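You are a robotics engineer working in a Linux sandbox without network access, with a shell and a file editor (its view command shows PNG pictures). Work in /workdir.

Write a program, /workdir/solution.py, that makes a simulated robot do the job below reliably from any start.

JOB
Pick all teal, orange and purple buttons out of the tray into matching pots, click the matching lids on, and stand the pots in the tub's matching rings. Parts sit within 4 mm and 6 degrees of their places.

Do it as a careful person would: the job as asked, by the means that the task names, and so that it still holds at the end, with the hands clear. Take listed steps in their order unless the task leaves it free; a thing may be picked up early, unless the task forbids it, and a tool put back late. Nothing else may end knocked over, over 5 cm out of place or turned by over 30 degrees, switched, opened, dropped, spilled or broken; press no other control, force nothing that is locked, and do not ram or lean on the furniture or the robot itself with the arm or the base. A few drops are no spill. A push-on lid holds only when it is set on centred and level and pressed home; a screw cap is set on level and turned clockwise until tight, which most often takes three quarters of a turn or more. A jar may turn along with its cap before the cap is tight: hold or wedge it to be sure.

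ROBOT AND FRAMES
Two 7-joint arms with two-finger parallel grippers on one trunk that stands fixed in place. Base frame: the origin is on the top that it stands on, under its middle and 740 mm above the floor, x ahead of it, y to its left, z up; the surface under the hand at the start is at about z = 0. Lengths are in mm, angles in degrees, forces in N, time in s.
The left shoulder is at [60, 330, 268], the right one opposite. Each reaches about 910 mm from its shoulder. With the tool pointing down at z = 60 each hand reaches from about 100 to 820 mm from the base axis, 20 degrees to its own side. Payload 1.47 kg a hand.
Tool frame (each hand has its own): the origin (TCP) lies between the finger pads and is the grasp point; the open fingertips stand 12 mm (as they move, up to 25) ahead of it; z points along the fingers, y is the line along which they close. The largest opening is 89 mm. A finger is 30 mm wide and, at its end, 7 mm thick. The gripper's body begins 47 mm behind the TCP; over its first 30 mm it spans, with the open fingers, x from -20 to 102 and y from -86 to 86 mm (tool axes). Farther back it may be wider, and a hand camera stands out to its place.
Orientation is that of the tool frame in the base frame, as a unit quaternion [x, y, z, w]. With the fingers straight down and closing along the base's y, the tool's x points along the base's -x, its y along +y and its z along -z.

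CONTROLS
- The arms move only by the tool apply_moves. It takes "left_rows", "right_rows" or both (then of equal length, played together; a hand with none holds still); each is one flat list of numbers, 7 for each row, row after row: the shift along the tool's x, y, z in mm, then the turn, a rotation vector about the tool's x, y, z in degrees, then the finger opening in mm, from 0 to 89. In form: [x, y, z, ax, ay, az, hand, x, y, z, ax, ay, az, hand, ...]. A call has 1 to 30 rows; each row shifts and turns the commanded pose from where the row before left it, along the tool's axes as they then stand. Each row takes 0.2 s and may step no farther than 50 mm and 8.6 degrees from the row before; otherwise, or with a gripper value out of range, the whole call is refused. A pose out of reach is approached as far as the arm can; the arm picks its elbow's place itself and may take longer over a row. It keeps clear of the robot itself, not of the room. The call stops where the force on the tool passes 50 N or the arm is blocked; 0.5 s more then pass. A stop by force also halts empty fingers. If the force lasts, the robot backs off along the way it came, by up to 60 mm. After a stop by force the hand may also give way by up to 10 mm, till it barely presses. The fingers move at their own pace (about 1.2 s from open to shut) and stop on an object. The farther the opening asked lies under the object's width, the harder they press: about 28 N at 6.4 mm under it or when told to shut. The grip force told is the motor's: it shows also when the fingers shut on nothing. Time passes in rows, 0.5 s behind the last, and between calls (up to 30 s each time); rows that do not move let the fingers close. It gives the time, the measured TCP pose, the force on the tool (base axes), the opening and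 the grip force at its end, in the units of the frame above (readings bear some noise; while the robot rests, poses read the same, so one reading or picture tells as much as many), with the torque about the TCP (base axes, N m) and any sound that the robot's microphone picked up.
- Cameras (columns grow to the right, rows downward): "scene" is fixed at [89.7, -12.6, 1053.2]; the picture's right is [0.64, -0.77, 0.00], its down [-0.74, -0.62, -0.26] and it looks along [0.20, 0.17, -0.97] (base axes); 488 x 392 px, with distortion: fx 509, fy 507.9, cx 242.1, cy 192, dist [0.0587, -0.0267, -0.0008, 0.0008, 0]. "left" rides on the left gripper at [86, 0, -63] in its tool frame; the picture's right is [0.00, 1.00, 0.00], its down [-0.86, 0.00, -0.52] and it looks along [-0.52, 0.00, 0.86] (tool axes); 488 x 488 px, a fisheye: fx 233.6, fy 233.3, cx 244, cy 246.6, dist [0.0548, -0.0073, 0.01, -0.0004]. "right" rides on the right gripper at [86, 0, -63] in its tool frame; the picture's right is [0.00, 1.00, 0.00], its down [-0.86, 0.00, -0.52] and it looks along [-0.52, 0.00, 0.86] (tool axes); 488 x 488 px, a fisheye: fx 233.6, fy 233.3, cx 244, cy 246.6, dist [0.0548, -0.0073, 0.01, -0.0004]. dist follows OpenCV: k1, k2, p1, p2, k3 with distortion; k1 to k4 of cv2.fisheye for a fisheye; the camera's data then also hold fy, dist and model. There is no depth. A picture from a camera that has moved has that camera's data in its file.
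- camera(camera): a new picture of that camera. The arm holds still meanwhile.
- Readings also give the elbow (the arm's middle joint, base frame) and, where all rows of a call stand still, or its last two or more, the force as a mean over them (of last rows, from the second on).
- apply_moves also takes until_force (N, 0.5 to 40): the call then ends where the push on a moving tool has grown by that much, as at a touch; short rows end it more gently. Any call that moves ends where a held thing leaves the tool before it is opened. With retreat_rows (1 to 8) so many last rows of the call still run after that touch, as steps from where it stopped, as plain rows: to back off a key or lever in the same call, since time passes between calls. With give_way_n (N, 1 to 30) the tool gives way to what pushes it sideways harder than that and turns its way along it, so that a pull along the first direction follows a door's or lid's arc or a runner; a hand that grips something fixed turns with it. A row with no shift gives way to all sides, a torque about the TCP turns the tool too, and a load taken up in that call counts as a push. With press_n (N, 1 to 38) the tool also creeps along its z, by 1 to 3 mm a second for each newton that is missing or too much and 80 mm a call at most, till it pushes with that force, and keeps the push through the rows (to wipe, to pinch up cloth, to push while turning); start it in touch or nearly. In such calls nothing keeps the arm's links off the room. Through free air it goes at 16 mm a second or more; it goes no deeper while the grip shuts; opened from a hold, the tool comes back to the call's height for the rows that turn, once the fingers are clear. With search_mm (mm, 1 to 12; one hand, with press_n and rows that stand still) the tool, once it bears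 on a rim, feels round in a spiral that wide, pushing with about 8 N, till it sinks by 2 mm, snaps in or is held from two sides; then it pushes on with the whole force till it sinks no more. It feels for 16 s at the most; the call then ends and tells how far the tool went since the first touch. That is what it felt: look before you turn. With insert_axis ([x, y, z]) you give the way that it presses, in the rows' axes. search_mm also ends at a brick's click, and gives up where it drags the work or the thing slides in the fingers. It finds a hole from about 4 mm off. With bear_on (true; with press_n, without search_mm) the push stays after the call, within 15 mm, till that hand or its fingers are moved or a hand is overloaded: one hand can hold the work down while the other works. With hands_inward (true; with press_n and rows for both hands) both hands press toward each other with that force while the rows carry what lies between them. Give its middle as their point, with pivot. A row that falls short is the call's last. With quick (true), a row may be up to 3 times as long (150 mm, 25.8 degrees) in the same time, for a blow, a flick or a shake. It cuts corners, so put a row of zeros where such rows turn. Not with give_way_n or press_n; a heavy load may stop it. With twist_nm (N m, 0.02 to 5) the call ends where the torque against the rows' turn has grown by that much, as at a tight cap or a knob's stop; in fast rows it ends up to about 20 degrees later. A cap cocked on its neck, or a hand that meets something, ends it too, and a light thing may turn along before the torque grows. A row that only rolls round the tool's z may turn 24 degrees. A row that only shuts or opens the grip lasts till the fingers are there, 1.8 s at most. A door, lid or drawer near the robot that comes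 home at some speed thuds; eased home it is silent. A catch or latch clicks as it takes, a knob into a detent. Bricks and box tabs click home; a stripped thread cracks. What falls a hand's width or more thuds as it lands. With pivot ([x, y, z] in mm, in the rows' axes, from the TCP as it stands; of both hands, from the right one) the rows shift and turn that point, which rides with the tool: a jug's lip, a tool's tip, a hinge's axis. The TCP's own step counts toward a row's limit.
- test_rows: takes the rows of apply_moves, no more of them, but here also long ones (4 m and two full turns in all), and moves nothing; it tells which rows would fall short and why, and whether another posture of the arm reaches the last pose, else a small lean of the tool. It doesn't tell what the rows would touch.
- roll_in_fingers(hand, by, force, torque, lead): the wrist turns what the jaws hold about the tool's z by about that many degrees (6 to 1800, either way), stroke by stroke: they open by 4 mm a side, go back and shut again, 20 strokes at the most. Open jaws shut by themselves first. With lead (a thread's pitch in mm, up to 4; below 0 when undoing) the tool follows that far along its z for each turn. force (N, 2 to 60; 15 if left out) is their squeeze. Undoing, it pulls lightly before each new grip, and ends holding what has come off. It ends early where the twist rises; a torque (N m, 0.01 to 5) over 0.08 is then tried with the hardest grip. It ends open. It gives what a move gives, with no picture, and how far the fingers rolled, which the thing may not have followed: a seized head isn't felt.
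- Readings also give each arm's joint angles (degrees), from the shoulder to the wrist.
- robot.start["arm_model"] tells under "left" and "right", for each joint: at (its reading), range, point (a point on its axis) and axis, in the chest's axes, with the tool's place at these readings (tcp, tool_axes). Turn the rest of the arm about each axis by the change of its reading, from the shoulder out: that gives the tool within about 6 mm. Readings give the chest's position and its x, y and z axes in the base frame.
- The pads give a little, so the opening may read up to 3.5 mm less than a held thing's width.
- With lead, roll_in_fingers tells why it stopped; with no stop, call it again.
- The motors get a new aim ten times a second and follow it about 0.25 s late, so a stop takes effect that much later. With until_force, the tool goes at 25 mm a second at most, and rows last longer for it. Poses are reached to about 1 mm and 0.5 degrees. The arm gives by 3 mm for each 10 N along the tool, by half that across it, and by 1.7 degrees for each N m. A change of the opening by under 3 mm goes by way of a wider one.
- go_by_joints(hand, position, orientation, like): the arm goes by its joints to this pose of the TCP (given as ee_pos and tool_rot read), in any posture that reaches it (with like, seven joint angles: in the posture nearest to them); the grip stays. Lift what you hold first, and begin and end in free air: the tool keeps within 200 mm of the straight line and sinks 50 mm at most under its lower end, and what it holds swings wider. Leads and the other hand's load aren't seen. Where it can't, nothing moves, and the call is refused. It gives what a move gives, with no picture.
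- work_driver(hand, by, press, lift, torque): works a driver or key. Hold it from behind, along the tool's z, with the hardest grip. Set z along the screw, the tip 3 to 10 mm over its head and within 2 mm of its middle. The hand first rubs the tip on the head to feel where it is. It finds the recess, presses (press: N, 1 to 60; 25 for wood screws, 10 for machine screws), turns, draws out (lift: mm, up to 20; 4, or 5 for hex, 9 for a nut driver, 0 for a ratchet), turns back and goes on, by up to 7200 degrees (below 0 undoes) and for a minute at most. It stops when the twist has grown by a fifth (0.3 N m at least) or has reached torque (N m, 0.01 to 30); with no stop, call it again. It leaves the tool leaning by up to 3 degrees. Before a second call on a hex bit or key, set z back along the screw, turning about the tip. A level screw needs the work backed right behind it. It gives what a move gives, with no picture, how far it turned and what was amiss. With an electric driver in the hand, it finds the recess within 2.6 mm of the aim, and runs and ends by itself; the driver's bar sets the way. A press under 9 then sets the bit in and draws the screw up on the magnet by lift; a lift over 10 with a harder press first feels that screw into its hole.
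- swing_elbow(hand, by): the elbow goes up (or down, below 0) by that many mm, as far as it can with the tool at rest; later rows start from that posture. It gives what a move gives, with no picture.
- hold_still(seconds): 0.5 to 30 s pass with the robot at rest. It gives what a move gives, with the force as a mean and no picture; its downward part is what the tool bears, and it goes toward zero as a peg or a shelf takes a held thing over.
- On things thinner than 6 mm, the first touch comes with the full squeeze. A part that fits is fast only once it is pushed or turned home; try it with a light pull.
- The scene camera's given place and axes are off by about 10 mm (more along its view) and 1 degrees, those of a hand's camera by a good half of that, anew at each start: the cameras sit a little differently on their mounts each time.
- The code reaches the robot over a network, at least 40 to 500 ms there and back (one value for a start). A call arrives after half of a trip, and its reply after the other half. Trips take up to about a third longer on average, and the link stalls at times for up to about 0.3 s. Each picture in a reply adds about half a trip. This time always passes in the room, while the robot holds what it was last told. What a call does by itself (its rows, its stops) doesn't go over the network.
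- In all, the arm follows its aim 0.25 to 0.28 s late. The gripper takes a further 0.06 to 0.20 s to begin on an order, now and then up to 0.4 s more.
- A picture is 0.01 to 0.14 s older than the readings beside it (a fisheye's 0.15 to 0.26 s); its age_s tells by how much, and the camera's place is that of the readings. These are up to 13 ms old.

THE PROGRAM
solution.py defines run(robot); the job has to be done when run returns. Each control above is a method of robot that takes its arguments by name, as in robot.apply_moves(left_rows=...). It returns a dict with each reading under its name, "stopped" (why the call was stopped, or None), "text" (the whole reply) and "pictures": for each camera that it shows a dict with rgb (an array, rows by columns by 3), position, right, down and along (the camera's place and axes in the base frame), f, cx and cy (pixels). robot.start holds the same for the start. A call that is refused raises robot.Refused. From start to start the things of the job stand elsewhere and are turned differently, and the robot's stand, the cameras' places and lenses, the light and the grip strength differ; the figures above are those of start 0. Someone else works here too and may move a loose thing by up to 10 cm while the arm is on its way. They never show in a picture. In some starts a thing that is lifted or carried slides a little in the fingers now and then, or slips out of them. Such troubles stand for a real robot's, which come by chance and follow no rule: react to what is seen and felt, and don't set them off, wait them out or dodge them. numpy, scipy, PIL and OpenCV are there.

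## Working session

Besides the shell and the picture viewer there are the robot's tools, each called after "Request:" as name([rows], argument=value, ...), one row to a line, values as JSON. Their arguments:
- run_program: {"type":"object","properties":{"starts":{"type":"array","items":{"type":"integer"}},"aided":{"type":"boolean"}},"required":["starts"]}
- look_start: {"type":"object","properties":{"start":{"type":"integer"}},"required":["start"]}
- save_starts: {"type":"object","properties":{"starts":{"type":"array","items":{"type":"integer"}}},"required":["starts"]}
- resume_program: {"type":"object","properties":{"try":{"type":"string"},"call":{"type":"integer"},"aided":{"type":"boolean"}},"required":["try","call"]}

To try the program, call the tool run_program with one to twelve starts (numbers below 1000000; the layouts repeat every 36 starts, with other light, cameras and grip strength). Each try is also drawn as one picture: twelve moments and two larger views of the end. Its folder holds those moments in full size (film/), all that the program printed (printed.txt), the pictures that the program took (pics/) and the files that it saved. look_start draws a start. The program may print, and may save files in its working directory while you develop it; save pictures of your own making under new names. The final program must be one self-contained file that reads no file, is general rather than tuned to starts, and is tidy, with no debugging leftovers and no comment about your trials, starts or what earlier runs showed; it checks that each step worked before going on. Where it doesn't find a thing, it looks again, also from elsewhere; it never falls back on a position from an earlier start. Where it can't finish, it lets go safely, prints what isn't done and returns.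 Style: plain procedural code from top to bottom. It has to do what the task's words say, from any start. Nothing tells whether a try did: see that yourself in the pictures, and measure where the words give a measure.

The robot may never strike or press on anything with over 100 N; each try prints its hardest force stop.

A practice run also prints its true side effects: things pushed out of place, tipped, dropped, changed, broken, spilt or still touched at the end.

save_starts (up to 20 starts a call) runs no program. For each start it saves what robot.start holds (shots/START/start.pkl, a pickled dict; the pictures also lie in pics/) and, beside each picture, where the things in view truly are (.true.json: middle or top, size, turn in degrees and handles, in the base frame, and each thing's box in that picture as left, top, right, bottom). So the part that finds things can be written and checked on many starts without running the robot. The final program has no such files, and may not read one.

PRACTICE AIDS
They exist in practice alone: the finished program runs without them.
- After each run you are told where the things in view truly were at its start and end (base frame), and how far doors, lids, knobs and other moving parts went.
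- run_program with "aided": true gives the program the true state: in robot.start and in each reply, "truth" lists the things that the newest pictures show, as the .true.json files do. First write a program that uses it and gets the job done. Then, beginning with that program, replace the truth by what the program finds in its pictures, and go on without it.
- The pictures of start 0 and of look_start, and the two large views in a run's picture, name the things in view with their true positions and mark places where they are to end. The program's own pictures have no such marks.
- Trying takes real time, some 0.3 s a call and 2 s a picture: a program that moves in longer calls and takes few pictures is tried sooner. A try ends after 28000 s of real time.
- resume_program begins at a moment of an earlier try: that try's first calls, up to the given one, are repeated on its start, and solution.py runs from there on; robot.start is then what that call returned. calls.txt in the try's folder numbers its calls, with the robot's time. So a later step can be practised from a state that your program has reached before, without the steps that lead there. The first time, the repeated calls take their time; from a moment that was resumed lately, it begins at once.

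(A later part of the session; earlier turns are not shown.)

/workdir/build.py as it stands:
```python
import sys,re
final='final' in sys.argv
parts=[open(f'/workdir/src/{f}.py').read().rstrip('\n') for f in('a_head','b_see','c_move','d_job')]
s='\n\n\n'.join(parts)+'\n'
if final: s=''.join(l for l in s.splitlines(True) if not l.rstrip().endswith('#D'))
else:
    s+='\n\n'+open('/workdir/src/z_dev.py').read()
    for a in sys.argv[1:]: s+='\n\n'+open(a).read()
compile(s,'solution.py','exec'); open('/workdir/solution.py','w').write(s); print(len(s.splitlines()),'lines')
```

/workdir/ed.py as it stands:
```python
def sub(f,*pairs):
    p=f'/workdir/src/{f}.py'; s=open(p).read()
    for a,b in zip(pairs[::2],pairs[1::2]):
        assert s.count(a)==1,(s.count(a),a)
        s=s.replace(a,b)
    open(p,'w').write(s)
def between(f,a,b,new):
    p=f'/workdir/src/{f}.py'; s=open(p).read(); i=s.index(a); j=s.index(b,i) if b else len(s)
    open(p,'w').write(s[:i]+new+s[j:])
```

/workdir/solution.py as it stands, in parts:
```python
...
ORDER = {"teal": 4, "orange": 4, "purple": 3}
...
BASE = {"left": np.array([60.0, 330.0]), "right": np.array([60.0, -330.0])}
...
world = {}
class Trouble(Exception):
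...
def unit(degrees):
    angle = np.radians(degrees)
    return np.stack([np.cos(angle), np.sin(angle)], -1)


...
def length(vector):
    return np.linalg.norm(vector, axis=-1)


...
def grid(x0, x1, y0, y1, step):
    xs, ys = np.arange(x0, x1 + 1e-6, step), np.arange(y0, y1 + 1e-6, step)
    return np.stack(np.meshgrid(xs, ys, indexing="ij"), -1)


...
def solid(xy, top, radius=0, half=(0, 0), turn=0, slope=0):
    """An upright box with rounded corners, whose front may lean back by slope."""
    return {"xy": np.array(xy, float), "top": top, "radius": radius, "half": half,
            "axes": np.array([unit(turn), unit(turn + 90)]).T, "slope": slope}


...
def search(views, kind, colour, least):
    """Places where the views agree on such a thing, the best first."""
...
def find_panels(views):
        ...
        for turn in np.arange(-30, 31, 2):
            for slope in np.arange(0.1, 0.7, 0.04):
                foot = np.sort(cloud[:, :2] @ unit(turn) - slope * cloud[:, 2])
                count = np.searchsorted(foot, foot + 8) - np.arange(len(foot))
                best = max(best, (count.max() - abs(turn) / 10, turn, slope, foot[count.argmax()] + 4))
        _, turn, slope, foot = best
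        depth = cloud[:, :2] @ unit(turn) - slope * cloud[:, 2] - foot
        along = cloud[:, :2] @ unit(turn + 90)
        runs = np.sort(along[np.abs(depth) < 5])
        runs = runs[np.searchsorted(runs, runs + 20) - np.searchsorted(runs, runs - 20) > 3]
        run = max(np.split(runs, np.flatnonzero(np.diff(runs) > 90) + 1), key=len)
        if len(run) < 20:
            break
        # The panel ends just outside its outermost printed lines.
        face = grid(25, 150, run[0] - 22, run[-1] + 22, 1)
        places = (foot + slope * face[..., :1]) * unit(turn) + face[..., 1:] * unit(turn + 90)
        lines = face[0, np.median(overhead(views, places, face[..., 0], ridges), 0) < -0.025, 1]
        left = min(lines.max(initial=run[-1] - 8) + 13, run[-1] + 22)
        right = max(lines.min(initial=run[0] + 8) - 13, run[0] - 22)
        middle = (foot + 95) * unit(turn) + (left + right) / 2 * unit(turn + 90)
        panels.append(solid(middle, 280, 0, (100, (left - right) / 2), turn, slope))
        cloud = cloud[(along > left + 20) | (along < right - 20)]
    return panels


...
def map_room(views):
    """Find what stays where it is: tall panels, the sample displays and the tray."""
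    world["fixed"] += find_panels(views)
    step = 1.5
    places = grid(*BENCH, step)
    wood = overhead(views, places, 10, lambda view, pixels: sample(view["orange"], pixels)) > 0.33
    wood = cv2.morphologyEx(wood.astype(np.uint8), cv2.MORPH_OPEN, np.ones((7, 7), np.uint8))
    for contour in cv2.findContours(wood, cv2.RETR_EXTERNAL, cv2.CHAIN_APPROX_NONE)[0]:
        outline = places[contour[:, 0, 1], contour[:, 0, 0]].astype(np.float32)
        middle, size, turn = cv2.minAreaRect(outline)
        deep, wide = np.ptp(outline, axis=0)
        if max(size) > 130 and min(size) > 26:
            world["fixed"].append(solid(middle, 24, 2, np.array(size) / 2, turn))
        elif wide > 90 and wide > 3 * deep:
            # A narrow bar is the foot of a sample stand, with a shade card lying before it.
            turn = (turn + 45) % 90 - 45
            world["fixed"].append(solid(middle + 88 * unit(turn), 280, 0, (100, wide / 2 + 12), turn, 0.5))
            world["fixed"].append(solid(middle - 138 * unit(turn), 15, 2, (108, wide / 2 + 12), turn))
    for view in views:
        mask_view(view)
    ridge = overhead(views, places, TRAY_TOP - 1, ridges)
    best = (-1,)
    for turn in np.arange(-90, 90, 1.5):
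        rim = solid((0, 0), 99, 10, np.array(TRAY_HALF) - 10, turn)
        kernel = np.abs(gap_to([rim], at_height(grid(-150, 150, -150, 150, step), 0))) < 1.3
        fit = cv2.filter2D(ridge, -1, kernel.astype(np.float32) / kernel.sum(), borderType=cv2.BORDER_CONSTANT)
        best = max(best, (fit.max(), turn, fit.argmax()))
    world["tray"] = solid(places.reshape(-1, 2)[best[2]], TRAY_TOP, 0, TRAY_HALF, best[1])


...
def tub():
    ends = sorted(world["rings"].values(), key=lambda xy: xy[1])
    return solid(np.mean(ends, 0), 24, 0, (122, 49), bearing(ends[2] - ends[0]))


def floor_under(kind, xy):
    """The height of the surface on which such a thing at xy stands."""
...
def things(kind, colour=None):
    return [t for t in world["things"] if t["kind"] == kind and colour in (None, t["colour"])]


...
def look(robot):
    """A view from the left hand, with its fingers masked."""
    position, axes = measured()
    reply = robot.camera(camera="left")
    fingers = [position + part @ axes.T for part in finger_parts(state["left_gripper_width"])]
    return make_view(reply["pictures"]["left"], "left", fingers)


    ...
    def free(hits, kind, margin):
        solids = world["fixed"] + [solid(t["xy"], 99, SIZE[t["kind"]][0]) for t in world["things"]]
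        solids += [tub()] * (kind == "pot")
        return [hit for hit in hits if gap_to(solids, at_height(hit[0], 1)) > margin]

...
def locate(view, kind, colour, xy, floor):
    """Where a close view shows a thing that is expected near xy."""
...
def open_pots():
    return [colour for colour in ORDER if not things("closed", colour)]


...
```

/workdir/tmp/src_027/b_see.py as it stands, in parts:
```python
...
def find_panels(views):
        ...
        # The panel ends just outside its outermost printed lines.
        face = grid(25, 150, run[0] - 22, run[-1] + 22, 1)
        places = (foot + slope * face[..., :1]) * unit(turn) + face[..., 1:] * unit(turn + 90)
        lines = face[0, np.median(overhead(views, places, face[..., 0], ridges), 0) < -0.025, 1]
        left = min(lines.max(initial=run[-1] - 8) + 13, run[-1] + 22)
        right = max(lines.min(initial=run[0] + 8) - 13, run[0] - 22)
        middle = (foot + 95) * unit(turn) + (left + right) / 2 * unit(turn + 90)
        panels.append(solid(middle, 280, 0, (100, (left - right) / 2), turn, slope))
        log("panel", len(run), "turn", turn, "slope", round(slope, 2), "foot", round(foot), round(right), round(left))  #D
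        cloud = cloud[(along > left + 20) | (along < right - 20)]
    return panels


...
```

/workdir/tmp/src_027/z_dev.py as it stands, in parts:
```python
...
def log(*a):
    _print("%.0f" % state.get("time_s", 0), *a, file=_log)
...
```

```bash
cd /workdir && cat -n src/c_move.py
```

```text
     1	# ---------------------------------------------------------------- moving
     2	
     3	def frame(pose):
     4	    """The position and the tool axes of a pose, or of many."""
     5	    pose = np.asarray(pose, float)
     6	    way, lean = unit(pose[..., 3]), np.radians(pose[..., 4])
     7	    x = at_height(way * np.cos(lean)[..., None], np.sin(lean))
     8	    z = at_height(way * np.sin(lean)[..., None], -np.cos(lean))
     9	    return pose[..., :3], np.stack([x, np.cross(z, x), z], -1)
    10	
    11	
    12	def measured(hand="left"):
    13	    return np.array(state[hand + "_ee_pos"]), Rotation.from_quat(state[hand + "_tool_rot"]).as_matrix()
    14	
    15	
    16	def current(hand="left"):
    17	    position, axes = measured(hand)
    18	    return np.r_[position, bearing(axes[:, 1]) + 90, np.degrees(np.arcsin(axes[2, 0]))]
    19	
    20	
    21	def raised(pose, by):
    22	    return pose + np.array([0, 0, by, 0, 0])
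    23	
    24	
    25	def backed(pose, by):
    26	    """A pose drawn back along the fingers; unless they lean far inward, the first 20 mm straight up."""
    27	    pose, up = np.array(pose), min(by, 20) * (pose[..., 4] > -25)
    28	    pose[..., :3] -= (by - up)[..., None] * frame(pose)[1][..., 2]
    29	    pose[..., 2] += up
    30	    return pose
    31	
    32	
    33	def twist(pose, hand="left"):
    34	    """The heading as seen from the arm's base, which the last joint has to make."""
    35	    return wrap(pose[..., 3] - bearing(pose[..., :2] - BASE[hand]))
    36	
    37	
    38	def leg(start, goal, step, turn, hand="left"):
    39	    """Poses on a straight line, at most a step and a turn apart, without the start."""
    40	    share = np.linspace(0, 1, 401)
    41	    poses = start + share[:, None] * (goal - start)
    42	    swing = twist(goal, hand) - twist(start, hand)
    43	    swing = swing if abs(swing) < 355 else wrap(swing)
    44	    poses[:, 3] = bearing(poses[:, :2] - BASE[hand]) + twist(start, hand) + share * swing
    45	    change = np.diff(poses, axis=0)
    46	    effort = np.cumsum(np.maximum(length(change[:, :3]) / step, length(wrap(change[:, 3:])) / turn))
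    47	    marks = np.linspace(0, effort[-1], max(1, int(np.ceil(effort[-1]))) + 1)[1:-1]
    48	    return np.vstack([poses[np.searchsorted(effort, marks) + 1], goal])
    49	
    50	
    51	def path(corners, step, turn, hand="left"):
    52	    """The poses from where the hand is through all corners, with a pause at each."""
    53	    corners = [current(hand)] + list(corners)
    54	    return np.vstack([np.vstack([leg(a, b, step, turn, hand), b]) for a, b in zip(corners, corners[1:])])
    55	
    56	
    57	def rows_for(poses, hand="left"):
    58	    rows, (position, axes) = [], measured(hand)
    59	    for next_position, next_axes in zip(*frame(poses)):
    60	        turn = Rotation.from_matrix(axes.T @ next_axes).as_rotvec(degrees=True)
    61	        rows.append([*(next_position - position) @ axes, *turn, state["opening"] if hand == "left" else 89])
    62	        position, axes = next_position, next_axes
    63	    return np.array(rows)
    64	
    65	
    66	def play(robot, rows, hand="left", **options):
    67	    """Play rows. True if they all ran; a lost load or an unlooked-for stop is trouble."""
    68	    for first in range(0, len(rows), 30):
    69	        flat = np.ravel(rows[first:first + 30]).astype(float).tolist()
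    70	        state.update(robot.apply_moves(**{hand + "_rows": flat}, **options))
    71	        state["heard"] += "".join(line for line in state["text"].splitlines() if "heard" in line)
    72	        trace(hand, len(flat) // 7, options)  #D
    73	        if world["held"] and not gripping():
    74	            raise Trouble("the load slipped from the fingers")
    75	        if state["stopped"]:
    76	            if not options:
    77	                raise Trouble("the arm was stopped: " + state["stopped"])
    78	            return False
    79	    return True
    80	
    81	
    82	def follow(robot, corners, hand="left", step=44, **options):
    83	    return play(robot, rows_for(path(corners, step, 7.3, hand), hand), hand, **options)
    84	
    85	
    86	def stay(robot, count=1, **options):
    87	    return play(robot, [[0, 0, 0, 0, 0, 0, state["opening"]]] * count, **options)
    88	
    89	
    90	def set_fingers(robot, opening):
    91	    state["opening"] = opening
    92	    stay(robot)
    93	
    94	
    95	def gripping():
    96	    return state["left_gripper_width"] > state["opening"] + 4
    97	
    98	
    99	def settle(robot, pose, within):
   100	    """Correct what is left of the way to a pose. False if the hand touched something."""
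   101	    for _ in range(2):
   102	        if length(current()[:3] - pose[:3]) > within and not follow(robot, [pose], step=3, until_force=4):
   103	            return False
   104	    return True
   105	
   106	
   107	def touch_down(robot, pose, slow, within):
   108	    """Go down to a pose, the last part slowly, ending at a touch. Gives the height left."""
   109	    near = backed(pose, slow)
   110	    if follow(robot, [near], step=10, until_force=4) and settle(robot, near, within):
   111	        follow(robot, [pose], step=2.5, until_force=3)
   112	    return current()[2] - pose[2]
   113	
   114	
   115	def rise(robot, height):
   116	    """Draw the hand back until it is about that high."""
   117	    pose = current()
   118	    by = height - pose[2]
   119	    if by > 0:
   120	        follow(robot, [backed(pose, 20)] * bool(by > 20 and abs(pose[4]) > 3) + [backed(pose, by)], step=25)
   121	
   122	
   123	def straighten(robot, hand, pose):
   124	    """Go by the joints to a pose in free air, with the elbow above the arm."""
   125	    side = 1 if hand == "right" else -1
   126	    position, axes = frame(pose)
   127	    like = np.array(state[hand + "_joint angles"], float)
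   128	    like[::2] = side * bearing(pose[:2] - BASE[hand]), 0, 0, -side * twist(pose, hand)
   129	    state.update(robot.go_by_joints(hand=hand, position=position.tolist(), like=like.tolist(),
   130	                                    orientation=Rotation.from_matrix(axes).as_quat().tolist()))
   131	    trace(hand, "joints", {})  #D
   132	
   133	
   134	def lift_elbow(robot):
   135	    """Bring the elbow back above the arm if it has wandered to one side."""
   136	    across = unit(bearing(current()[:2] - BASE["left"]) + 90)
   137	    if abs((state["left_elbow"][:2] - BASE["left"]) @ across) > 80:
   138	        state.update(robot.swing_elbow(hand="left", by=200))
   139	        trace("left", "swing", {})  #D
   140	
   141	
   142	def unfold(robot):
   143	    """Bring both arms into a known posture and park the right one high up."""
   144	    for hand in BASE:
   145	        pose = current(hand)
   146	        way, reach = bearing(pose[:2] - BASE[hand]), length(pose[:2] - BASE[hand])
   147	        reach = 440 if hand == "right" and way >= 0 else min(reach, 440)
   148	        xy = BASE[hand] + reach * unit(way)
   149	        follow(robot, [np.r_[xy, 340, pose[3:]]], hand)
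   150	        straighten(robot, hand, np.r_[xy, 340, way + 65, 0])
   151	    straighten(robot, "right", np.r_[BASE["right"] + 430 * unit(-5), 400, -5, 0])
   152	    follow(robot, [np.r_[BASE["right"] + 220 * unit(-5), 620, -5, 0]], "right")
   153	
   154	
   155	# ---------------------------------------------------------------- planning
   156	
   157	def reach_margin(poses, opening):
   158	    """How far poses lie within what the left arm can do; negative outside."""
   159	    position, axes = frame(poses)
   160	    along = axes[..., 2]
   161	    flange, top = position - 200 * along, position - 247 * along
   162	    # The wrist joint lies beside the tool's axis, on the side of the arm's base.
   163	    inward = at_height(BASE["left"] - top[..., :2], 0)
   164	    inward -= along * (inward * along).sum(-1, keepdims=True)
   165	    span = length(top + 76 * inward / length(inward)[..., None] - at_height(BASE["left"], 268))
   166	    # The robot keeps the fingers well away from the arms' bases, though less so near the bench.
   167	    kept = 99.5 - 0.55 * np.clip(48 - position[..., 2], 0, 20)
   168	    fingers = [length((position + side * (opening / 2 + 3) * axes[..., 1])[..., :2] - base - (12, 0)) - kept
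   169	               for side in (-1, 1) for base in BASE.values()]
   170	    return np.min([630 - span, span - 136, 151 - np.abs(twist(poses)), *np.multiply(fingers, 3),
   171	                   length(flange[..., :2] - BASE["left"]) - 176,
   172	                   length(flange[..., :2] - BASE["right"]) - 150], 0)
   173	
   174	
   175	def room_at(poses, points, solids):
   176	    """The least gap to the solids at each pose, for points in tool axes."""
   177	    position, axes = frame(poses)
   178	    points = position[:, None] + points @ axes.transpose(0, 2, 1)
   179	    return np.where(points[..., 2].min(1) < -1, -1, gap_to(solids, points).min(1))
   180	
   181	
   182	def hazards(goal):
   183	    """Where a load must not fall: the tub, the displays, other open pots, and the tray for a pot."""
   184	    if not world["held"]:
   185	        return []
   186	    pots = [solid(pot["xy"], 99, 27) for pot in things("pot") if length(pot["xy"] - goal[:2]) > 25]
   187	    return world["fixed"] + pots + [tub()] + [world["tray"]] * (world["held"]["thing"]["kind"] in ("pot", "closed"))
   188	
   189	
   190	def routes(goal):
   191	    """Lists of corners on which hand and load get to the goal with room to spare, the best first."""
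   192	    start, held = current(), world["held"]
   193	    opening = max(state["opening"], state["left_gripper_width"])
   194	    points = np.vstack([hand_points(opening), held["points"]]) if held else hand_points(opening)
   195	    solids = obstacles(held["thing"]) if held else obstacles()
   196	    ends, risky = np.array([start, goal]), hazards(goal)
   197	    least_room = min(10, room_at(ends, points, solids).min() - 1)
   198	    least_reach = min(0, reach_margin(ends, opening).min() - 3)
   199	    options = []
   200	    for via in [None, *grid(200, 470, -240, 560, 54).reshape(-1, 2)]:
   201	        stops = [start[:2], goal[:2]] if via is None else [start[:2], via, goal[:2]]
   202	        cost = 0 if via is None else 30
   203	        for a, b in zip(stops, stops[1:]):
   204	            over = gap_to(risky, at_height(np.linspace(a, b, 40), -99))
   205	            cost += length(b - a) * (1 + 6 * np.clip(1 - over / 35, 0, 1).mean())
   206	        top = max(start[2], goal[2])
   207	        for level in {0, top, top + 35, max(top, 240)}:
   208	            options.append((cost + 8 * max(level - top, 0) + 20 * (level > 0), level, via))
   209	    for _, level, via in sorted(options, key=lambda option: option[0])[:150]:
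   210	        corners = [np.r_[end[:2], max(end[2], level), end[3:]] for end in ends]
   211	        if via is not None:
   212	            heading = bearing(via - BASE["left"]) + twist(ends).mean()
   213	            corners.insert(1, np.r_[via, max(level, ends[:, 2].mean()), heading, ends[:, 4].mean()])
   214	        corners = corners[int(level <= start[2]):] + [goal] * int(level > goal[2])
   215	        poses = path(corners, 22, 12)
   216	        if reach_margin(poses, opening).min() >= least_reach:
   217	            if room_at(poses, points, solids).min() >= least_room:
   218	                yield corners
   219	
   220	
   221	def travel(robot, goal, further=()):
   222	    """Go to the goal on a free route, if the poses beyond it are in reach too. True if it went."""
   223	    lift_elbow(robot)
   224	    for corners, _ in zip(routes(goal), range(2)):
   225	        poses = path(corners + list(further), 70, 20)
   226	        poses = poses[np.unique(np.linspace(0, len(poses) - 1, 30).round().astype(int))]
   227	        verdict = robot.test_rows(left_rows=rows_for(poses).ravel().tolist())["text"]
   228	        if "every row is in reach" in verdict:
   229	            follow(robot, corners)
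   230	            return True
   231	        log("refused", np.round(corners).tolist(), verdict[:260])  #D
   232	    return False
   233	
   234	
   235	def line_up(robot, xy):
   236	    """For work close to its base, put the arm's elbow straight above the line to xy."""
   237	    way = np.clip(bearing(xy - BASE["left"]), -72, 72)
   238	    pose = np.r_[BASE["left"] + 250 * unit(way), 190, way, 0]
   239	    if length(xy - BASE["left"]) < 190 and travel(robot, pose):
   240	        straighten(robot, "left", pose)
   241	
   242	
   243	def way_out(poses, height):
   244	    return np.stack([backed(poses, by) for by in (0, 20, 10 + height / 2, height)], -2)
   245	
   246	
   247	def shunned(pose):
   248	    """Whether a pose is much like one that has failed."""
   249	    return any(length(pose[:3] - other[:3]) < 2 * spread and length(wrap(pose[3:] - other[3:])) < spread
   250	               for other, spread in world["failed"])
   251	
   252	
   253	def feasible(poses, costs, kind, height, solids):
   254	    """The poses for such a thing that are in reach and have room all the way in, the best first."""
   255	    ways = way_out(poses, height)
   256	    margin = reach_margin(ways, GRIP[kind][0]).min(1)
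   257	    ways, costs, margin = ways[margin > 0], costs[margin > 0], margin[margin > 0]
   258	    points = grip_points(kind)
   259	    room = room_at(ways[:, 0], points, solids)
   260	    costs = costs - 2 * np.minimum(room, 7) - 0.3 * np.minimum(room, 20)
   261	    costs -= 0.5 * np.minimum(margin, 15) + 0.08 * np.minimum(margin, 45)
   262	    costs += 0.01 * np.abs(twist(ways[:, 0]) - twist(current()))
   263	    for i in np.argsort(costs):
   264	        if room[i] > 0.2 and not shunned(ways[i, 0]) and room_at(ways[i, 1:], points, solids).min() > 0.2:
   265	            world["last"] = "room", room[i].round(1), "margin", margin[i].round()  #D
   266	            yield ways[i, 0]
   267	
   268	
   269	def go_over(robot, poses, costs, height, thing, *spared):
   270	    """Travel to that height over the best of the poses for a thing, and give that pose."""
   271	    known = len(world["failed"])
   272	    for pose, _ in zip(feasible(poses, costs, thing["kind"], height, obstacles(thing, *spared)), range(24)):
   273	        if travel(robot, backed(pose, height), [backed(pose, 20), pose]):
   274	            log("over", pose.round(), "twist", twist(pose).round(), *world["last"])  #D
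   275	            lift_elbow(robot)
   276	            return pose
   277	        world["failed"].append((pose, 4))
   278	    if len(world["failed"]) == known:
   279	        world["failed"].clear()
   280	    raise Trouble(f"there is no free way for the hand with the {name(thing)}")
   281	
   282	
   283	def headings(xy):
   284	    return bearing(xy - BASE["left"]) + np.arange(-150, 151, 10)
   285	
   286	
   287	def grasps(thing):
   288	    """Poses that grip a thing, and what speaks against each."""
   289	    kind = thing["kind"]
   290	    _, width, tips = GRIP[kind]
   291	    floor = floor_under(kind, thing["xy"])
   292	    # Each choice is a lean, how far toward the camera the thing sits between the pads, and a cost.
   293	    if kind in ("button", "lid"):
   294	        choices = [(0, shift, abs(shift) / 2) for shift in (0, -4, 4, -8, 8, -10, 10)]
   295	        choices += [(lean, -np.clip(0.45 * lean, -9, 9), abs(lean) / 4 + min(abs(lean), 20) / 4.5)
   296	                    for lean in (-35, -30, -20, -10, 10, 15, 20, 30, 40)]
   297	        choices += [(-30, 5, 20), (-30, 2, 27)]
   298	    else:
   299	        choices = [(0, 0, 0), (0, -5, 2.5), (0, 5, 2.5), (-10, 0, 2.5), (-20, 0, 5), (-30, 0, 7.5)]
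   300	    poses, costs = [], []
   301	    for (lean, shift, cost), aside in product(choices, (0, -3.5, 3.5)):
   302	        cos, sin = unit(lean)
   303	        z = floor + tips + tip_ahead(width) * cos + 15 * abs(sin)
   304	        ahead = (shift + (z - floor - tips - 5) * sin) / cos
   305	        cost += 2.1 * abs(aside) + (2 if kind == "button" else 9) * (lean != 0)
   306	        for heading in headings(thing["xy"]):
   307	            poses.append(np.r_[thing["xy"] - ahead * unit(heading) + aside * unit(heading + 90), z, heading, lean])
   308	            costs.append(cost)
   309	    return np.array(poses), np.array(costs)
   310	
   311	
   312	def blockers(thing):
   313	    """The loose things that have to go before the hand has room to grip a thing; None if that won't do."""
   314	    loose = [t for t in world["things"] if t["colour"] in ORDER and t["kind"] != "closed" and t is not thing]
   315	    padded = [body(t, 3) for t in loose]
   316	    for extra in (padded, []):
   317	        for pose in feasible(*grasps(thing), thing["kind"], 70, obstacles(thing, *loose) + extra):
   318	            way, points = way_out(pose, 70), grip_points(thing["kind"])
   319	            return [t for t, s in zip(loose, padded) if room_at(way, points, [s]).min() < 0]
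   320	    return None
   321	
   322	
   323	def presses(thing):
   324	    """Poses that set the shut fingertips on top of a thing, and what speaks against each."""
   325	    z = body(thing)["top"] + tip_ahead(0)
   326	    poses = np.array([[*thing["xy"] + shift * unit(heading), z, heading, 0]
   327	                      for shift in (0, -8, 8) for heading in headings(thing["xy"])])
   328	    room = room_at(raised(poses, -7), hand_points(0), obstacles(thing))
   329	    return poses, length(poses[:, :2] - thing["xy"]) / 2 - 4 * np.minimum(room, 4)
   330	
   331	
   332	def way_to_open(thing):
   333	    """The short straight way on which a thing gets best clear of all that stands round it."""
   334	    ways = 26 * unit(np.arange(0, 360, 15))
   335	    lines = thing["xy"] + np.linspace(0.1, 1, 10)[:, None, None] * ways
   336	    gaps = gap_to(obstacles(thing), at_height(lines, -99))
   337	    return ways[np.argmax(gaps[-1] + 3 * np.minimum(gaps.min(0), SIZE[thing["kind"]][0] + 2))]
   338	
   339	
   340	def placings(xy, floor, lean):
   341	    """Poses that hold the load with its foot at that place."""
   342	    held = world["held"]
   343	    poses = np.array([[0, 0, 0, heading, lean] for heading in headings(xy)])
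   344	    middle = at_height(xy, floor + SIZE[held["thing"]["kind"]][1] / 2)
   345	    poses[:, :3] = middle - frame(poses)[1] @ held["middle"]
   346	    return poses, np.zeros(len(poses))
   347	
   348	
   349	def workable(xy, solids):
   350	    """Whether the upright hand can work on a pot at xy from several sides."""
   351	    poses = np.array([[*xy, 50, heading, 0] for heading in headings(xy)])
   352	    margin = np.minimum(reach_margin(poses, 76), reach_margin(raised(poses, 50), 76))
   353	    return ((margin > 12) & (room_at(poses, hand_points(76), solids) > 8)).sum() >= 4
   354	
   355	
   356	def free_spot(near, *kept_clear):
   357	    """The bare place nearest to a point where the load can be set down and gripped upright."""
   358	    thing, lean = world["held"]["thing"], world["held"]["lean"]
   359	    places, solids = world["plain"], obstacles(thing)
   360	    reach = length(places - BASE["left"])
   361	    places = places[(reach > 225) & (reach < 640) & (places[:, 0] > 90) & (places[:, 0] < 480)]
   362	    taken = solids + [world["tray"]] + [solid(xy, 99, 150) for xy in kept_clear]
   363	    places = places[gap_to(taken, at_height(places, -99)) > 44]
   364	    for xy in places[np.argsort(length(places - near))][:600:4]:
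   365	        if workable(xy, solids) and list(feasible(*placings(xy, -1, lean), thing["kind"], 55, solids))[2:]:
   366	            return xy
   367	    raise Trouble("there is no clear place on the bench")
```

```bash
cd /workdir && cat -n src/d_job.py
```

```text
     1	# ---------------------------------------------------------------- looking
     2	
     3	def things(kind, colour=None):
     4	    return [t for t in world["things"] if t["kind"] == kind and colour in (None, t["colour"])]
     5	
     6	
     7	def name(thing):
     8	    return thing["colour"] + " " + thing["kind"].replace("closed", "pot")
     9	
    10	
    11	def look(robot):
    12	    """A view from the left hand, with its fingers masked."""
    13	    position, axes = measured()
    14	    reply = robot.camera(camera="left")
    15	    remember_truth(reply)  #D
    16	    fingers = [position + part @ axes.T for part in finger_parts(state["left_gripper_width"])]
    17	    return make_view(reply["pictures"]["left"], "left", fingers)
    18	
    19	
    20	def tour(robot, stations):
    21	    views = []
    22	    state["opening"] = 89
    23	    for station in stations:
    24	        if travel(robot, np.array(station, float)):
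    25	            views.append(look(robot))
    26	    if len(views) < 2:
    27	        raise Trouble("the camera cannot get over the bench")
    28	    return views
    29	
    30	
    31	def take_stock(views):
    32	    """List the pots, lids and loose buttons that the views show."""
    33	    world["things"] = []
    34	
    35	    def free(hits, kind, margin):
    36	        solids = world["fixed"] + [solid(t["xy"], 99, SIZE[t["kind"]][0]) for t in world["things"]]
    37	        solids += [tub()] * (kind == "pot")
    38	        return [hit for hit in hits if gap_to(solids, at_height(hit[0], 1)) > margin]
    39	
    40	    def add(kind, colour, xy, score):
    41	        xy, _ = refine(views, kind, colour, xy, floor_under(kind, xy))
    42	        world["things"].append({"kind": kind, "colour": colour, "xy": xy})
    43	        log_thing(kind, colour, xy, score)  #D
    44	
    45	    for colour in ORDER:
    46	        hits = [(score + 0.1 * (kind == "closed") * (1 if colour in world["clicked"] else -1), kind, xy)
    47	                for kind in ("lid", "closed") for xy, score in free(search(views, kind, colour, 0.6), kind, 10)]
    48	        if hits:
    49	            score, kind, xy = max(hits, key=lambda hit: hit[0])
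    50	            add(kind, colour, xy, score)
    51	    for colour in ORDER:
    52	        if not things("closed", colour):
    53	            for xy, score in free(search(views, "pot", colour, 0.6), "pot", 18)[:1]:
    54	                add("pot", colour, xy, score)
    55	    for colour in ORDER:
    56	        for xy, score in free(search(views, "button", colour, 0.65), "button", 4):
    57	            if score > 0.85 or len(things("button", colour)) + world["filled"][colour] < ORDER[colour]:
    58	                add("button", colour, xy, score)
    59	    for colour in ("pink", "black"):
    60	        for xy, score in free(search(views, "button", colour, 0.55), "button", 4):
    61	            if gap_to([world["tray"]], at_height(xy, 1)) < 0 or (colour == "pink" and score > 0.85):
    62	                add("button", colour, xy, score)
    63	
    64	
    65	def follow_rings(views):
    66	    """Find the empty rings anew; those that hold a pot have moved along with them."""
    67	    moves = {}
    68	    for colour, old in world["rings"].items():
    69	        for xy, _ in search(views, "ring", colour, 0.75)[:colour not in world["stood"]]:
    70	            moves[colour] = refine(views, "ring", colour, xy)[0] - old
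    71	    for colour in ORDER if moves else ():
    72	        world["rings"][colour] = world["rings"][colour] + moves.get(colour, np.mean([*moves.values()], 0))
    73	
    74	
    75	def survey(robot):
    76	    """Look over the whole bench and find everything anew, from other stations if need be."""
    77	    for _ in SHIFTS:
    78	        shift = SHIFTS[world["surveys"] % len(SHIFTS)]
    79	        world["surveys"] += 1
    80	        log("SURVEY", world["surveys"])  #D
    81	        views = tour(robot, [np.add(station, shift) for station in STATIONS])
    82	        if "rings" in world:
    83	            follow_rings(views)
    84	        elif calibrate(views):
    85	            map_room(views)
    86	        else:
    87	            continue
    88	        take_stock(views)
    89	        map_plain(views)
    90	        if all(things("closed", colour) or things("pot", colour) and things("lid", colour) for colour in ORDER):
    91	            return
    92	    raise Trouble("a pot, a lid or the tub is not to be seen")
    93	
    94	
    95	def locate(view, kind, colour, xy, floor):
    96	    """Where a close view shows a thing that is expected near xy."""
    97	    near = xy + grid(-14, 14, -14, 14, 1).reshape(-1, 2)
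    98	    fit, weight = match(view, kind, colour, near, floor, 0.3 if kind == "ring" else 0.4)
    99	    fit = fit * (weight > 0)
   100	    best = near[fit > fit.max() - 0.03].mean(0)
   101	    found, share = max((refine([view], kind, colour, seed, floor) for seed in (xy, best)), key=lambda f: f[1])
   102	    if kind in ("button", "lid") and share < 0.55:
   103	        # Half an outline says less than the paint as a whole.
   104	        found = xy if length(best - xy) < 4 else best
   105	    log_located(kind, colour, xy, best, found, fit.max(), share)  #D
   106	    if fit.max() < (0.6 if kind == "button" else 0.25) or share < 0.2 or length(found - xy) > 14:
   107	        raise Trouble(f"the {colour} {kind} is not where it was")
   108	    return found
   109	
   110	
   111	# ---------------------------------------------------------------- handling
   112	
   113	def approach(robot, thing, choices, opening):
   114	    """Go over a thing, look where exactly it lies, and give the best pose of the choices for it."""
   115	    kind, state["opening"] = thing["kind"], opening
   116	    line_up(robot, thing["xy"])
   117	    for _ in range(3):
   118	        pose = go_over(robot, *choices(thing), 70, thing)
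   119	        if abs(state["left_gripper_width"] - opening) > 2:
   120	            set_fingers(robot, opening)
   121	        shift = locate(look(robot), kind, thing["colour"], thing["xy"], floor_under(kind, thing["xy"])) - thing["xy"]
   122	        thing["xy"] = thing["xy"] + shift
   123	        pose[:2] += shift
   124	        if length(shift) < 4:
   125	            break
   126	    return pose
   127	
   128	
   129	def draw_out(robot, thing):
   130	    """Press the fingertips lightly on a cornered thing and draw it into the open."""
   131	    log("DRAW OUT", name(thing), thing["xy"].round())  #D
   132	    pose = approach(robot, thing, presses, 3)
   133	    if touch_down(robot, raised(pose, -4), 12, 1.5) > 10:
   134	        raise Trouble(f"the fingers met something on their way to the {name(thing)}")
   135	    way = way_to_open(thing)
   136	    follow(robot, [current() + np.r_[way, 0, 0, 0]], step=3, press_n=4)
   137	    thing["xy"] = thing["xy"] + way
   138	    rise(robot, 95)
   139	
   140	
   141	def pick(robot, thing):
   142	    """Grip a thing and lift it."""
   143	    kind = thing["kind"]
   144	    opening, width, tips = GRIP[kind]
   145	    log("PICK", name(thing), kind, thing["xy"].round())  #D
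   146	    pose = approach(robot, thing, grasps, opening)
   147	    floor = floor_under(kind, thing["xy"])
   148	    if touch_down(robot, pose, max(SIZE[kind][1], TRAY_TOP) - tips + 4, 1.6) > 3:
   149	        world["failed"].append((pose, 15))
   150	        raise Trouble(f"the fingers met something on their way to the {name(thing)}")
   151	    if not state["stopped"]:
   152	        settle(robot, pose, 2)
   153	    set_fingers(robot, max(width - 15, 0))
   154	    if not gripping() or state["left_gripper_width"] > width + 1.8:
   155	        set_fingers(robot, opening)
   156	        raise Trouble(f"the fingers missed the {name(thing)}")
   157	    position, axes = measured()
   158	    middle = (at_height(thing["xy"], floor + SIZE[kind][1] / 2) - position) @ axes * (1, 0, 1)
   159	    points = (thing_points(kind) - (0, 0, SIZE[kind][1] / 2)) @ axes + middle
   160	    world["held"] = {"thing": thing, "middle": middle, "points": points, "lean": pose[4]}
   161	    rise(robot, position[2] + (58 if kind in ("button", "lid") else 38))
   162	
   163	
   164	def let_go(robot):
   165	    """Open the fingers, note where the load now stands, and rise clear of it."""
   166	    held, world["held"] = world["held"], None
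   167	    position, axes = measured()
   168	    held["thing"]["xy"] = (position + axes @ held["middle"])[:2]
   169	    set_fingers(robot, GRIP[held["thing"]["kind"]][0] - 2)
   170	    rise(robot, max(position[2] + 45, 100))
   171	
   172	
   173	def set_down(robot, xy):
   174	    """Stand the load on the bench."""
   175	    held = world["held"]
   176	    thing = held["thing"]
   177	    log("SET DOWN", thing["kind"], xy.round())  #D
   178	    pose = go_over(robot, *placings(xy, floor_under(thing["kind"], xy) - 1, held["lean"]), 55, thing)
   179	    if touch_down(robot, pose, 20, 4) > 9:
   180	        raise Trouble("something stands where the load was to be set down")
   181	    let_go(robot)
   182	
   183	
   184	def fetch(robot, thing):
   185	    """Pick a thing up, after making room for the hand if there is none."""
   186	    others = blockers(thing)
   187	    if others is None and thing["kind"] in ("button", "lid"):
   188	        draw_out(robot, thing)
   189	        others = blockers(thing)
   190	    for other in others or []:
   191	        pick(robot, other)
   192	        set_down(robot, free_spot(other["xy"], thing["xy"]))
   193	    pick(robot, thing)
   194	
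   195	
   196	def fetch_upright(robot, thing, near):
   197	    """Pick a thing up with the fingers straight down, if need be by way of a better place."""
   198	    fetch(robot, thing)
   199	    if world["held"]["lean"]:
   200	        set_down(robot, free_spot(near))
   201	        pick(robot, thing)
   202	    if world["held"]["lean"]:
   203	        raise Trouble(f"the {name(thing)} cannot be gripped upright")
   204	
   205	
   206	def slide_in_fingers(view):
   207	    """How far the held lid or pot sits from where it was gripped, and how well it fits there."""
   208	    thing, (position, axes) = world["held"]["thing"], measured()
   209	    middle = position + axes @ world["held"]["middle"]
   210	    arcs = OUTLINE["lid"] if thing["kind"] == "lid" else OUTLINE["pot"][:1]
   211	    foot = middle[2] - SIZE[thing["kind"]][1] / 2
   212	    log("  inhand pic", world["npic"], name(thing), np.round(slide_along(view, arcs, thing["colour"], middle[:2], foot, axes[:2, 0]), 2))  #D
   213	    return slide_along(view, arcs, thing["colour"], middle[:2], foot, axes[:2, 0])
   214	
   215	
   216	def bring(robot, goal, offset, floor, height):
   217	    """Carry the load to that height over a pot or ring, and give the pose that sets it in place."""
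   218	    held = world["held"]
   219	    thing = held["thing"]
   220	    base = 0 if goal["kind"] == "ring" else floor_under("pot", goal["xy"])
   221	    pose = go_over(robot, *placings(goal["xy"] + offset, base + floor, 0), height, thing, goal)
   222	    view, (position, axes) = look(robot), measured()
   223	    slid, fit = (0, 1) if thing["kind"] == "button" else slide_in_fingers(view)
   224	    view["own"].append(position + held["points"] @ axes.T)
   225	    mask_view(view)
   226	    shift = locate(view, goal["kind"], goal["colour"], goal["xy"], base) - goal["xy"]
   227	    goal["xy"] = goal["xy"] + shift
   228	    if fit < 0.19:
   229	        # From higher up the load is seen against another background.
   230	        rise(robot, position[2] + 30)
   231	        slid, fit = slide_in_fingers(look(robot))
   232	    if fit < 0.19:
   233	        raise Trouble(f"the {name(thing)} sits askew in the fingers")
   234	    held["middle"][0] += slid
   235	    pose[:2] += shift - slid * axes[:2, 0]
   236	    return pose
   237	
   238	
   239	def recover(robot):
   240	    """After trouble, set down what is still held and get the hand clear."""
   241	    if world["held"] and gripping():
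   242	        thing, tried = world["held"]["thing"], []
   243	        for _ in range(3):
   244	            try:
   245	                rise(robot, 110)
   246	                tried.append(free_spot(thing["xy"], *tried))
   247	                set_down(robot, tried[-1])
   248	                return
   249	            except (Trouble, robot.Refused) as trouble:
   250	                print("While setting down:", trouble)
   251	            if not (world["held"] and gripping()):
   252	                break
   253	        else:
   254	            pose = current()
   255	            touch_down(robot, raised(pose, 20 - pose[2]), 10, 9)
   256	            let_go(robot)
   257	    if world["held"]:
   258	        kind, world["held"] = world["held"]["thing"]["kind"], None
   259	        set_fingers(robot, GRIP[kind][0])
   260	    rise(robot, 130)
   261	
   262	
   263	# ---------------------------------------------------------------- the job
   264	
   265	def one(kind, colour):
   266	    found = things(kind, colour)
   267	    if not found:
   268	        raise Trouble(f"the {colour} {kind} is not to be seen")
   269	    return found[0]
   270	
   271	
   272	def make_room(robot, pot):
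   273	    """Move a pot to a clear place if the hand cannot work upright over it."""
   274	    if not workable(pot["xy"], obstacles(pot)):
   275	        fetch(robot, pot)
   276	        set_down(robot, free_spot(pot["xy"]))
   277	
   278	
   279	def drop_in(robot, button):
   280	    colour = button["colour"]
   281	    pot = one("pot", colour)
   282	    make_room(robot, pot)
   283	    fetch(robot, button)
   284	    pose = bring(robot, pot, 10.5 * unit(45 + 90 * world["filled"][colour]), 45, 32)
   285	    pose[2] = floor_under("pot", pot["xy"]) + 72
   286	    follow(robot, [pose], step=5, until_force=3)
   287	    if current()[2] > pose[2] + 6 or not settle(robot, pose, 3):
   288	        raise Trouble(f"something is in the way over the {colour} pot")
   289	    let_go(robot)
   290	    world["things"] = [t for t in world["things"] if t is not button]
   291	    world["filled"][colour] += 1
   292	    locate(look(robot), "pot", colour, pot["xy"], floor_under("pot", pot["xy"]))
   293	
   294	
   295	def click_on(robot, colour):
   296	    pot, lid = one("pot", colour), one("lid", colour)
   297	    make_room(robot, pot)
   298	    fetch_upright(robot, lid, pot["xy"])
   299	    pose = bring(robot, pot, 0, 35, 42)
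   300	    state["heard"] = ""
   301	    if touch_down(robot, pose, 12, 1) > 14:
   302	        raise Trouble(f"something is in the way over the {colour} pot")
   303	    if "snap" not in state["heard"]:
   304	        stay(robot, 5, press_n=16, search_mm=5)
   305	    log("lid height", (current()[2] - pose[2]).round(1), state["heard"])  #D
   306	    if "snap" not in state["heard"]:
   307	        raise Trouble(f"the {colour} lid did not click on")
   308	    stay(robot, 3, press_n=16)
   309	    world["clicked"].add(colour)
   310	    world["things"] = [t for t in world["things"] if t is not pot]
   311	    lid["kind"] = "closed"
   312	    let_go(robot)
   313	    lid["xy"] = locate(look(robot), "closed", colour, lid["xy"], floor_under("closed", lid["xy"]))
   314	
   315	
   316	def stand_in_ring(robot, colour):
   317	    pot = one("closed", colour)
   318	    ring = {"kind": "ring", "colour": colour, "xy": world["rings"][colour]}
   319	    fetch_upright(robot, pot, ring["xy"])
   320	    pose = bring(robot, ring, 0, RING_FLOOR, 48)
   321	    if touch_down(robot, raised(pose, -1), 21, 0.8) > 8:
   322	        stay(robot, 5, press_n=8, search_mm=4)
   323	    log("ring height", (current()[2] - pose[2]).round(1))  #D
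   324	    if current()[2] - pose[2] > 7:
   325	        raise Trouble(f"the {colour} pot did not go into its ring")
   326	    if colour not in world["clicked"]:
   327	        stay(robot, 3, press_n=16)
   328	    world["stood"].add(colour)
   329	    let_go(robot)
   330	    pot["xy"] = locate(look(robot), "closed", colour, pot["xy"], RING_FLOOR)
   331	    # The tub gives way a little where the pot bears on the ring's rim.
   332	    moved = pot["xy"] - world["rings"][colour]
   333	    world["rings"] = {other: xy + moved for other, xy in world["rings"].items()}
   334	
   335	
   336	def loose_buttons():
   337	    """The buttons still to be sorted; those near the arm's base come first, while the pots are empty."""
   338	    return sorted((t for t in things("button") if t["colour"] in ORDER), key=lambda t: length(t["xy"] - BASE["left"]))
   339	
   340	
   341	def missing_buttons():
   342	    return [colour for colour, count in ORDER.items() if world["filled"][colour] < count]
   343	
   344	
   345	def open_pots():
   346	    return [colour for colour in ORDER if not things("closed", colour)]
   347	
   348	
   349	def pots_outside():
   350	    return [colour for colour in ORDER if colour not in world["stood"]
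   351	            or all(length(pot["xy"] - world["rings"][colour]) > 20 for pot in things("closed", colour))]
   352	
   353	
   354	def work_through(robot, remaining, handle):
   355	    """Handle what remains until nothing does, looking anew after each trouble."""
   356	    troubles, unsure = 0, False
   357	    while unsure or remaining():
   358	        try:
   359	            if unsure:
   360	                recover(robot)
   361	                survey(robot)
   362	            else:
   363	                handle(robot, remaining()[troubles % len(remaining())])
   364	            unsure = False
   365	        except (Trouble, robot.Refused) as trouble:
   366	            troubles, unsure = troubles + 1, True
   367	            if troubles > 11:
   368	                recover(robot)
   369	                raise
   370	            print("Looking again:", trouble)
   371	
   372	
   373	def fill_pots(robot):
   374	    """Drop buttons into their pots until a new look finds none; look on while some are missing."""
   375	    idle = 0
   376	    for _ in range(8):
   377	        work_through(robot, loose_buttons, drop_in)
   378	        survey(robot)
   379	        idle = 0 if loose_buttons() else idle + 1
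   380	        if idle >= (3 if missing_buttons() else 1):
   381	            return
   382	    raise Trouble("buttons keep turning up outside their pots")
   383	
   384	
   385	def report():
   386	    left = [f"one {name(button)} lies loose" for button in loose_buttons()]
   387	    left += [f"not all {colour} buttons were seen to go into their pot" for colour in missing_buttons()]
   388	    left += [f"the {colour} lid is not on" for colour in open_pots()]
   389	    left += [f"the {colour} pot is not in its ring" for colour in pots_outside()]
   390	    print("Not done: " + "; ".join(left) if left else "Done.")
   391	
   392	
   393	def run(robot):
   394	    state.update(robot.start, opening=89, heard="")
   395	    world.update(mount={}, things=[], failed=[], held=None, surveys=0, clicked=set(), stood=set(),
   396	                 filled=dict.fromkeys(ORDER, 0))
   397	    # The camera's post and the two arms' bases.
   398	    world["fixed"] = [solid((0, 0), 1000, 52), solid((0, 0), 130, 66)]
   399	    world["fixed"] += [solid(xy, top, radius) for xy in BASE.values() for top, radius in ((400, 50), (10, 64))]
   400	    try:
   401	        unfold(robot)
   402	        survey(robot)
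   403	        fill_pots(robot)
   404	        work_through(robot, open_pots, click_on)
   405	        work_through(robot, pots_outside, stand_in_ring)
   406	        survey(robot)
   407	        work_through(robot, pots_outside, stand_in_ring)
   408	    except (Trouble, robot.Refused) as trouble:
   409	        print("Giving up:", trouble)
   410	    report()
```

```bash
cd /workdir && cat > tmp/e28.py <<'EOF'
from ed import *
sub('b_see',
'''        runs = np.sort(along[np.abs(depth) < 5])
        runs = runs[np.searchsorted(runs, runs + 20) - np.searchsorted(runs, runs - 20) > 3]
        run = max(np.split(runs, np.flatnonzero(np.diff(runs) > 90) + 1), key=len)
        if len(run) < 20:''',
'''        marks = np.sort(along[np.abs(depth) < 5])
        marks = marks[np.searchsorted(marks, marks + 20) - np.searchsorted(marks, marks - 20) > 3]
        marks = max(np.split(marks, np.flatnonzero(np.diff(marks) > 90) + 1), key=len)
        if len(marks) < 20:''',
'grid(25, 150, run[0] - 22, run[-1] + 22, 1)','grid(25, 150, marks[0] - 22, marks[-1] + 22, 1)',
'min(lines.max(initial=run[-1] - 8) + 13, run[-1] + 22)','min(lines.max(initial=marks[-1] - 8) + 13, marks[-1] + 22)',
'max(lines.min(initial=run[0] + 8) - 13, run[0] - 22)','max(lines.min(initial=marks[0] + 8) - 13, marks[0] - 22)',
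'log("panel", len(run),','log("panel", len(marks),',
'''        fit = cv2.filter2D(ridge, -1, kernel.astype(np.float32) / kernel.sum(), borderType=cv2.BORDER_CONSTANT)
''','''        kernel = kernel.astype(np.float32) / kernel.sum()
        fit = cv2.filter2D(ridge, -1, kernel, borderType=cv2.BORDER_CONSTANT)
''')
sub('c_move',
'''    return world["fixed"] + pots + [tub()] + [world["tray"]] * (world["held"]["thing"]["kind"] in ("pot", "closed"))
''','''    tray = [world["tray"]] if world["held"]["thing"]["kind"] in ("pot", "closed") else []
    return world["fixed"] + pots + [tub()] + tray
''',
'''            poses.append(np.r_[thing["xy"] - ahead * unit(heading) + aside * unit(heading + 90), z, heading, lean])
''','''            xy = thing["xy"] - ahead * unit(heading) + aside * unit(heading + 90)
            poses.append(np.r_[xy, z, heading, lean])
''')
sub('d_job',
'''        hits = [(score + 0.1 * (kind == "closed") * (1 if colour in world["clicked"] else -1), kind, xy)
                for kind in ("lid", "closed") for xy, score in free(search(views, kind, colour, 0.6), kind, 10)]
''','''        expected = {"lid": 0, "closed": 0.1 if colour in world["clicked"] else -0.1}
        hits = [(score + bonus, kind, xy) for kind, bonus in expected.items()
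                for xy, score in free(search(views, kind, colour, 0.6), kind, 10)]
''',
'''        if all(things("closed", colour) or things("pot", colour) and things("lid", colour) for colour in ORDER):
''','''        if all(things("pot", colour) and things("lid", colour) for colour in open_pots()):
''',
'''        shift = locate(look(robot), kind, thing["colour"], thing["xy"], floor_under(kind, thing["xy"])) - thing["xy"]
        thing["xy"] = thing["xy"] + shift
''','''        found = locate(look(robot), kind, thing["colour"], thing["xy"], floor_under(kind, thing["xy"]))
        shift, thing["xy"] = found - thing["xy"], found
''',
'''    return sorted((t for t in things("button") if t["colour"] in ORDER), key=lambda t: length(t["xy"] - BASE["left"]))
''','''    wanted = [button for button in things("button") if button["colour"] in ORDER]
    return sorted(wanted, key=lambda button: length(button["xy"] - BASE["left"]))
''',
'''    world["fixed"] += [solid(xy, top, radius) for xy in BASE.values() for top, radius in ((400, 50), (10, 64))]
''','''    for xy in BASE.values():
        world["fixed"] += [solid(xy, 400, 50), solid(xy, 10, 64)]
''')
EOF
PYTHONPATH=. python3 tmp/e28.py && python3 build.py final && awk 'length>110 {print FNR": "length}' solution.py; python3 -m pyflakes solution.py 2>&1 | head; cp -r src tmp/src_028; md5sum solution.py; ls
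```

```text
1336 lines
python3.13: No module named pyflakes
d855476d6df8ac39f2c4eeaa43460096  solution.py
build.py
cam.py
crop.py
data.py
devlib.py
ed.py
exp1.py
exp2.py
exp3.py
exp4.py
exp5.py
f.sh
lg.sh
mont.py
offline.py
pics
runs
shots
solution.py
src
start0
summ.py
tmp
truth.py
up.py
vis0.py
vis1.py
```

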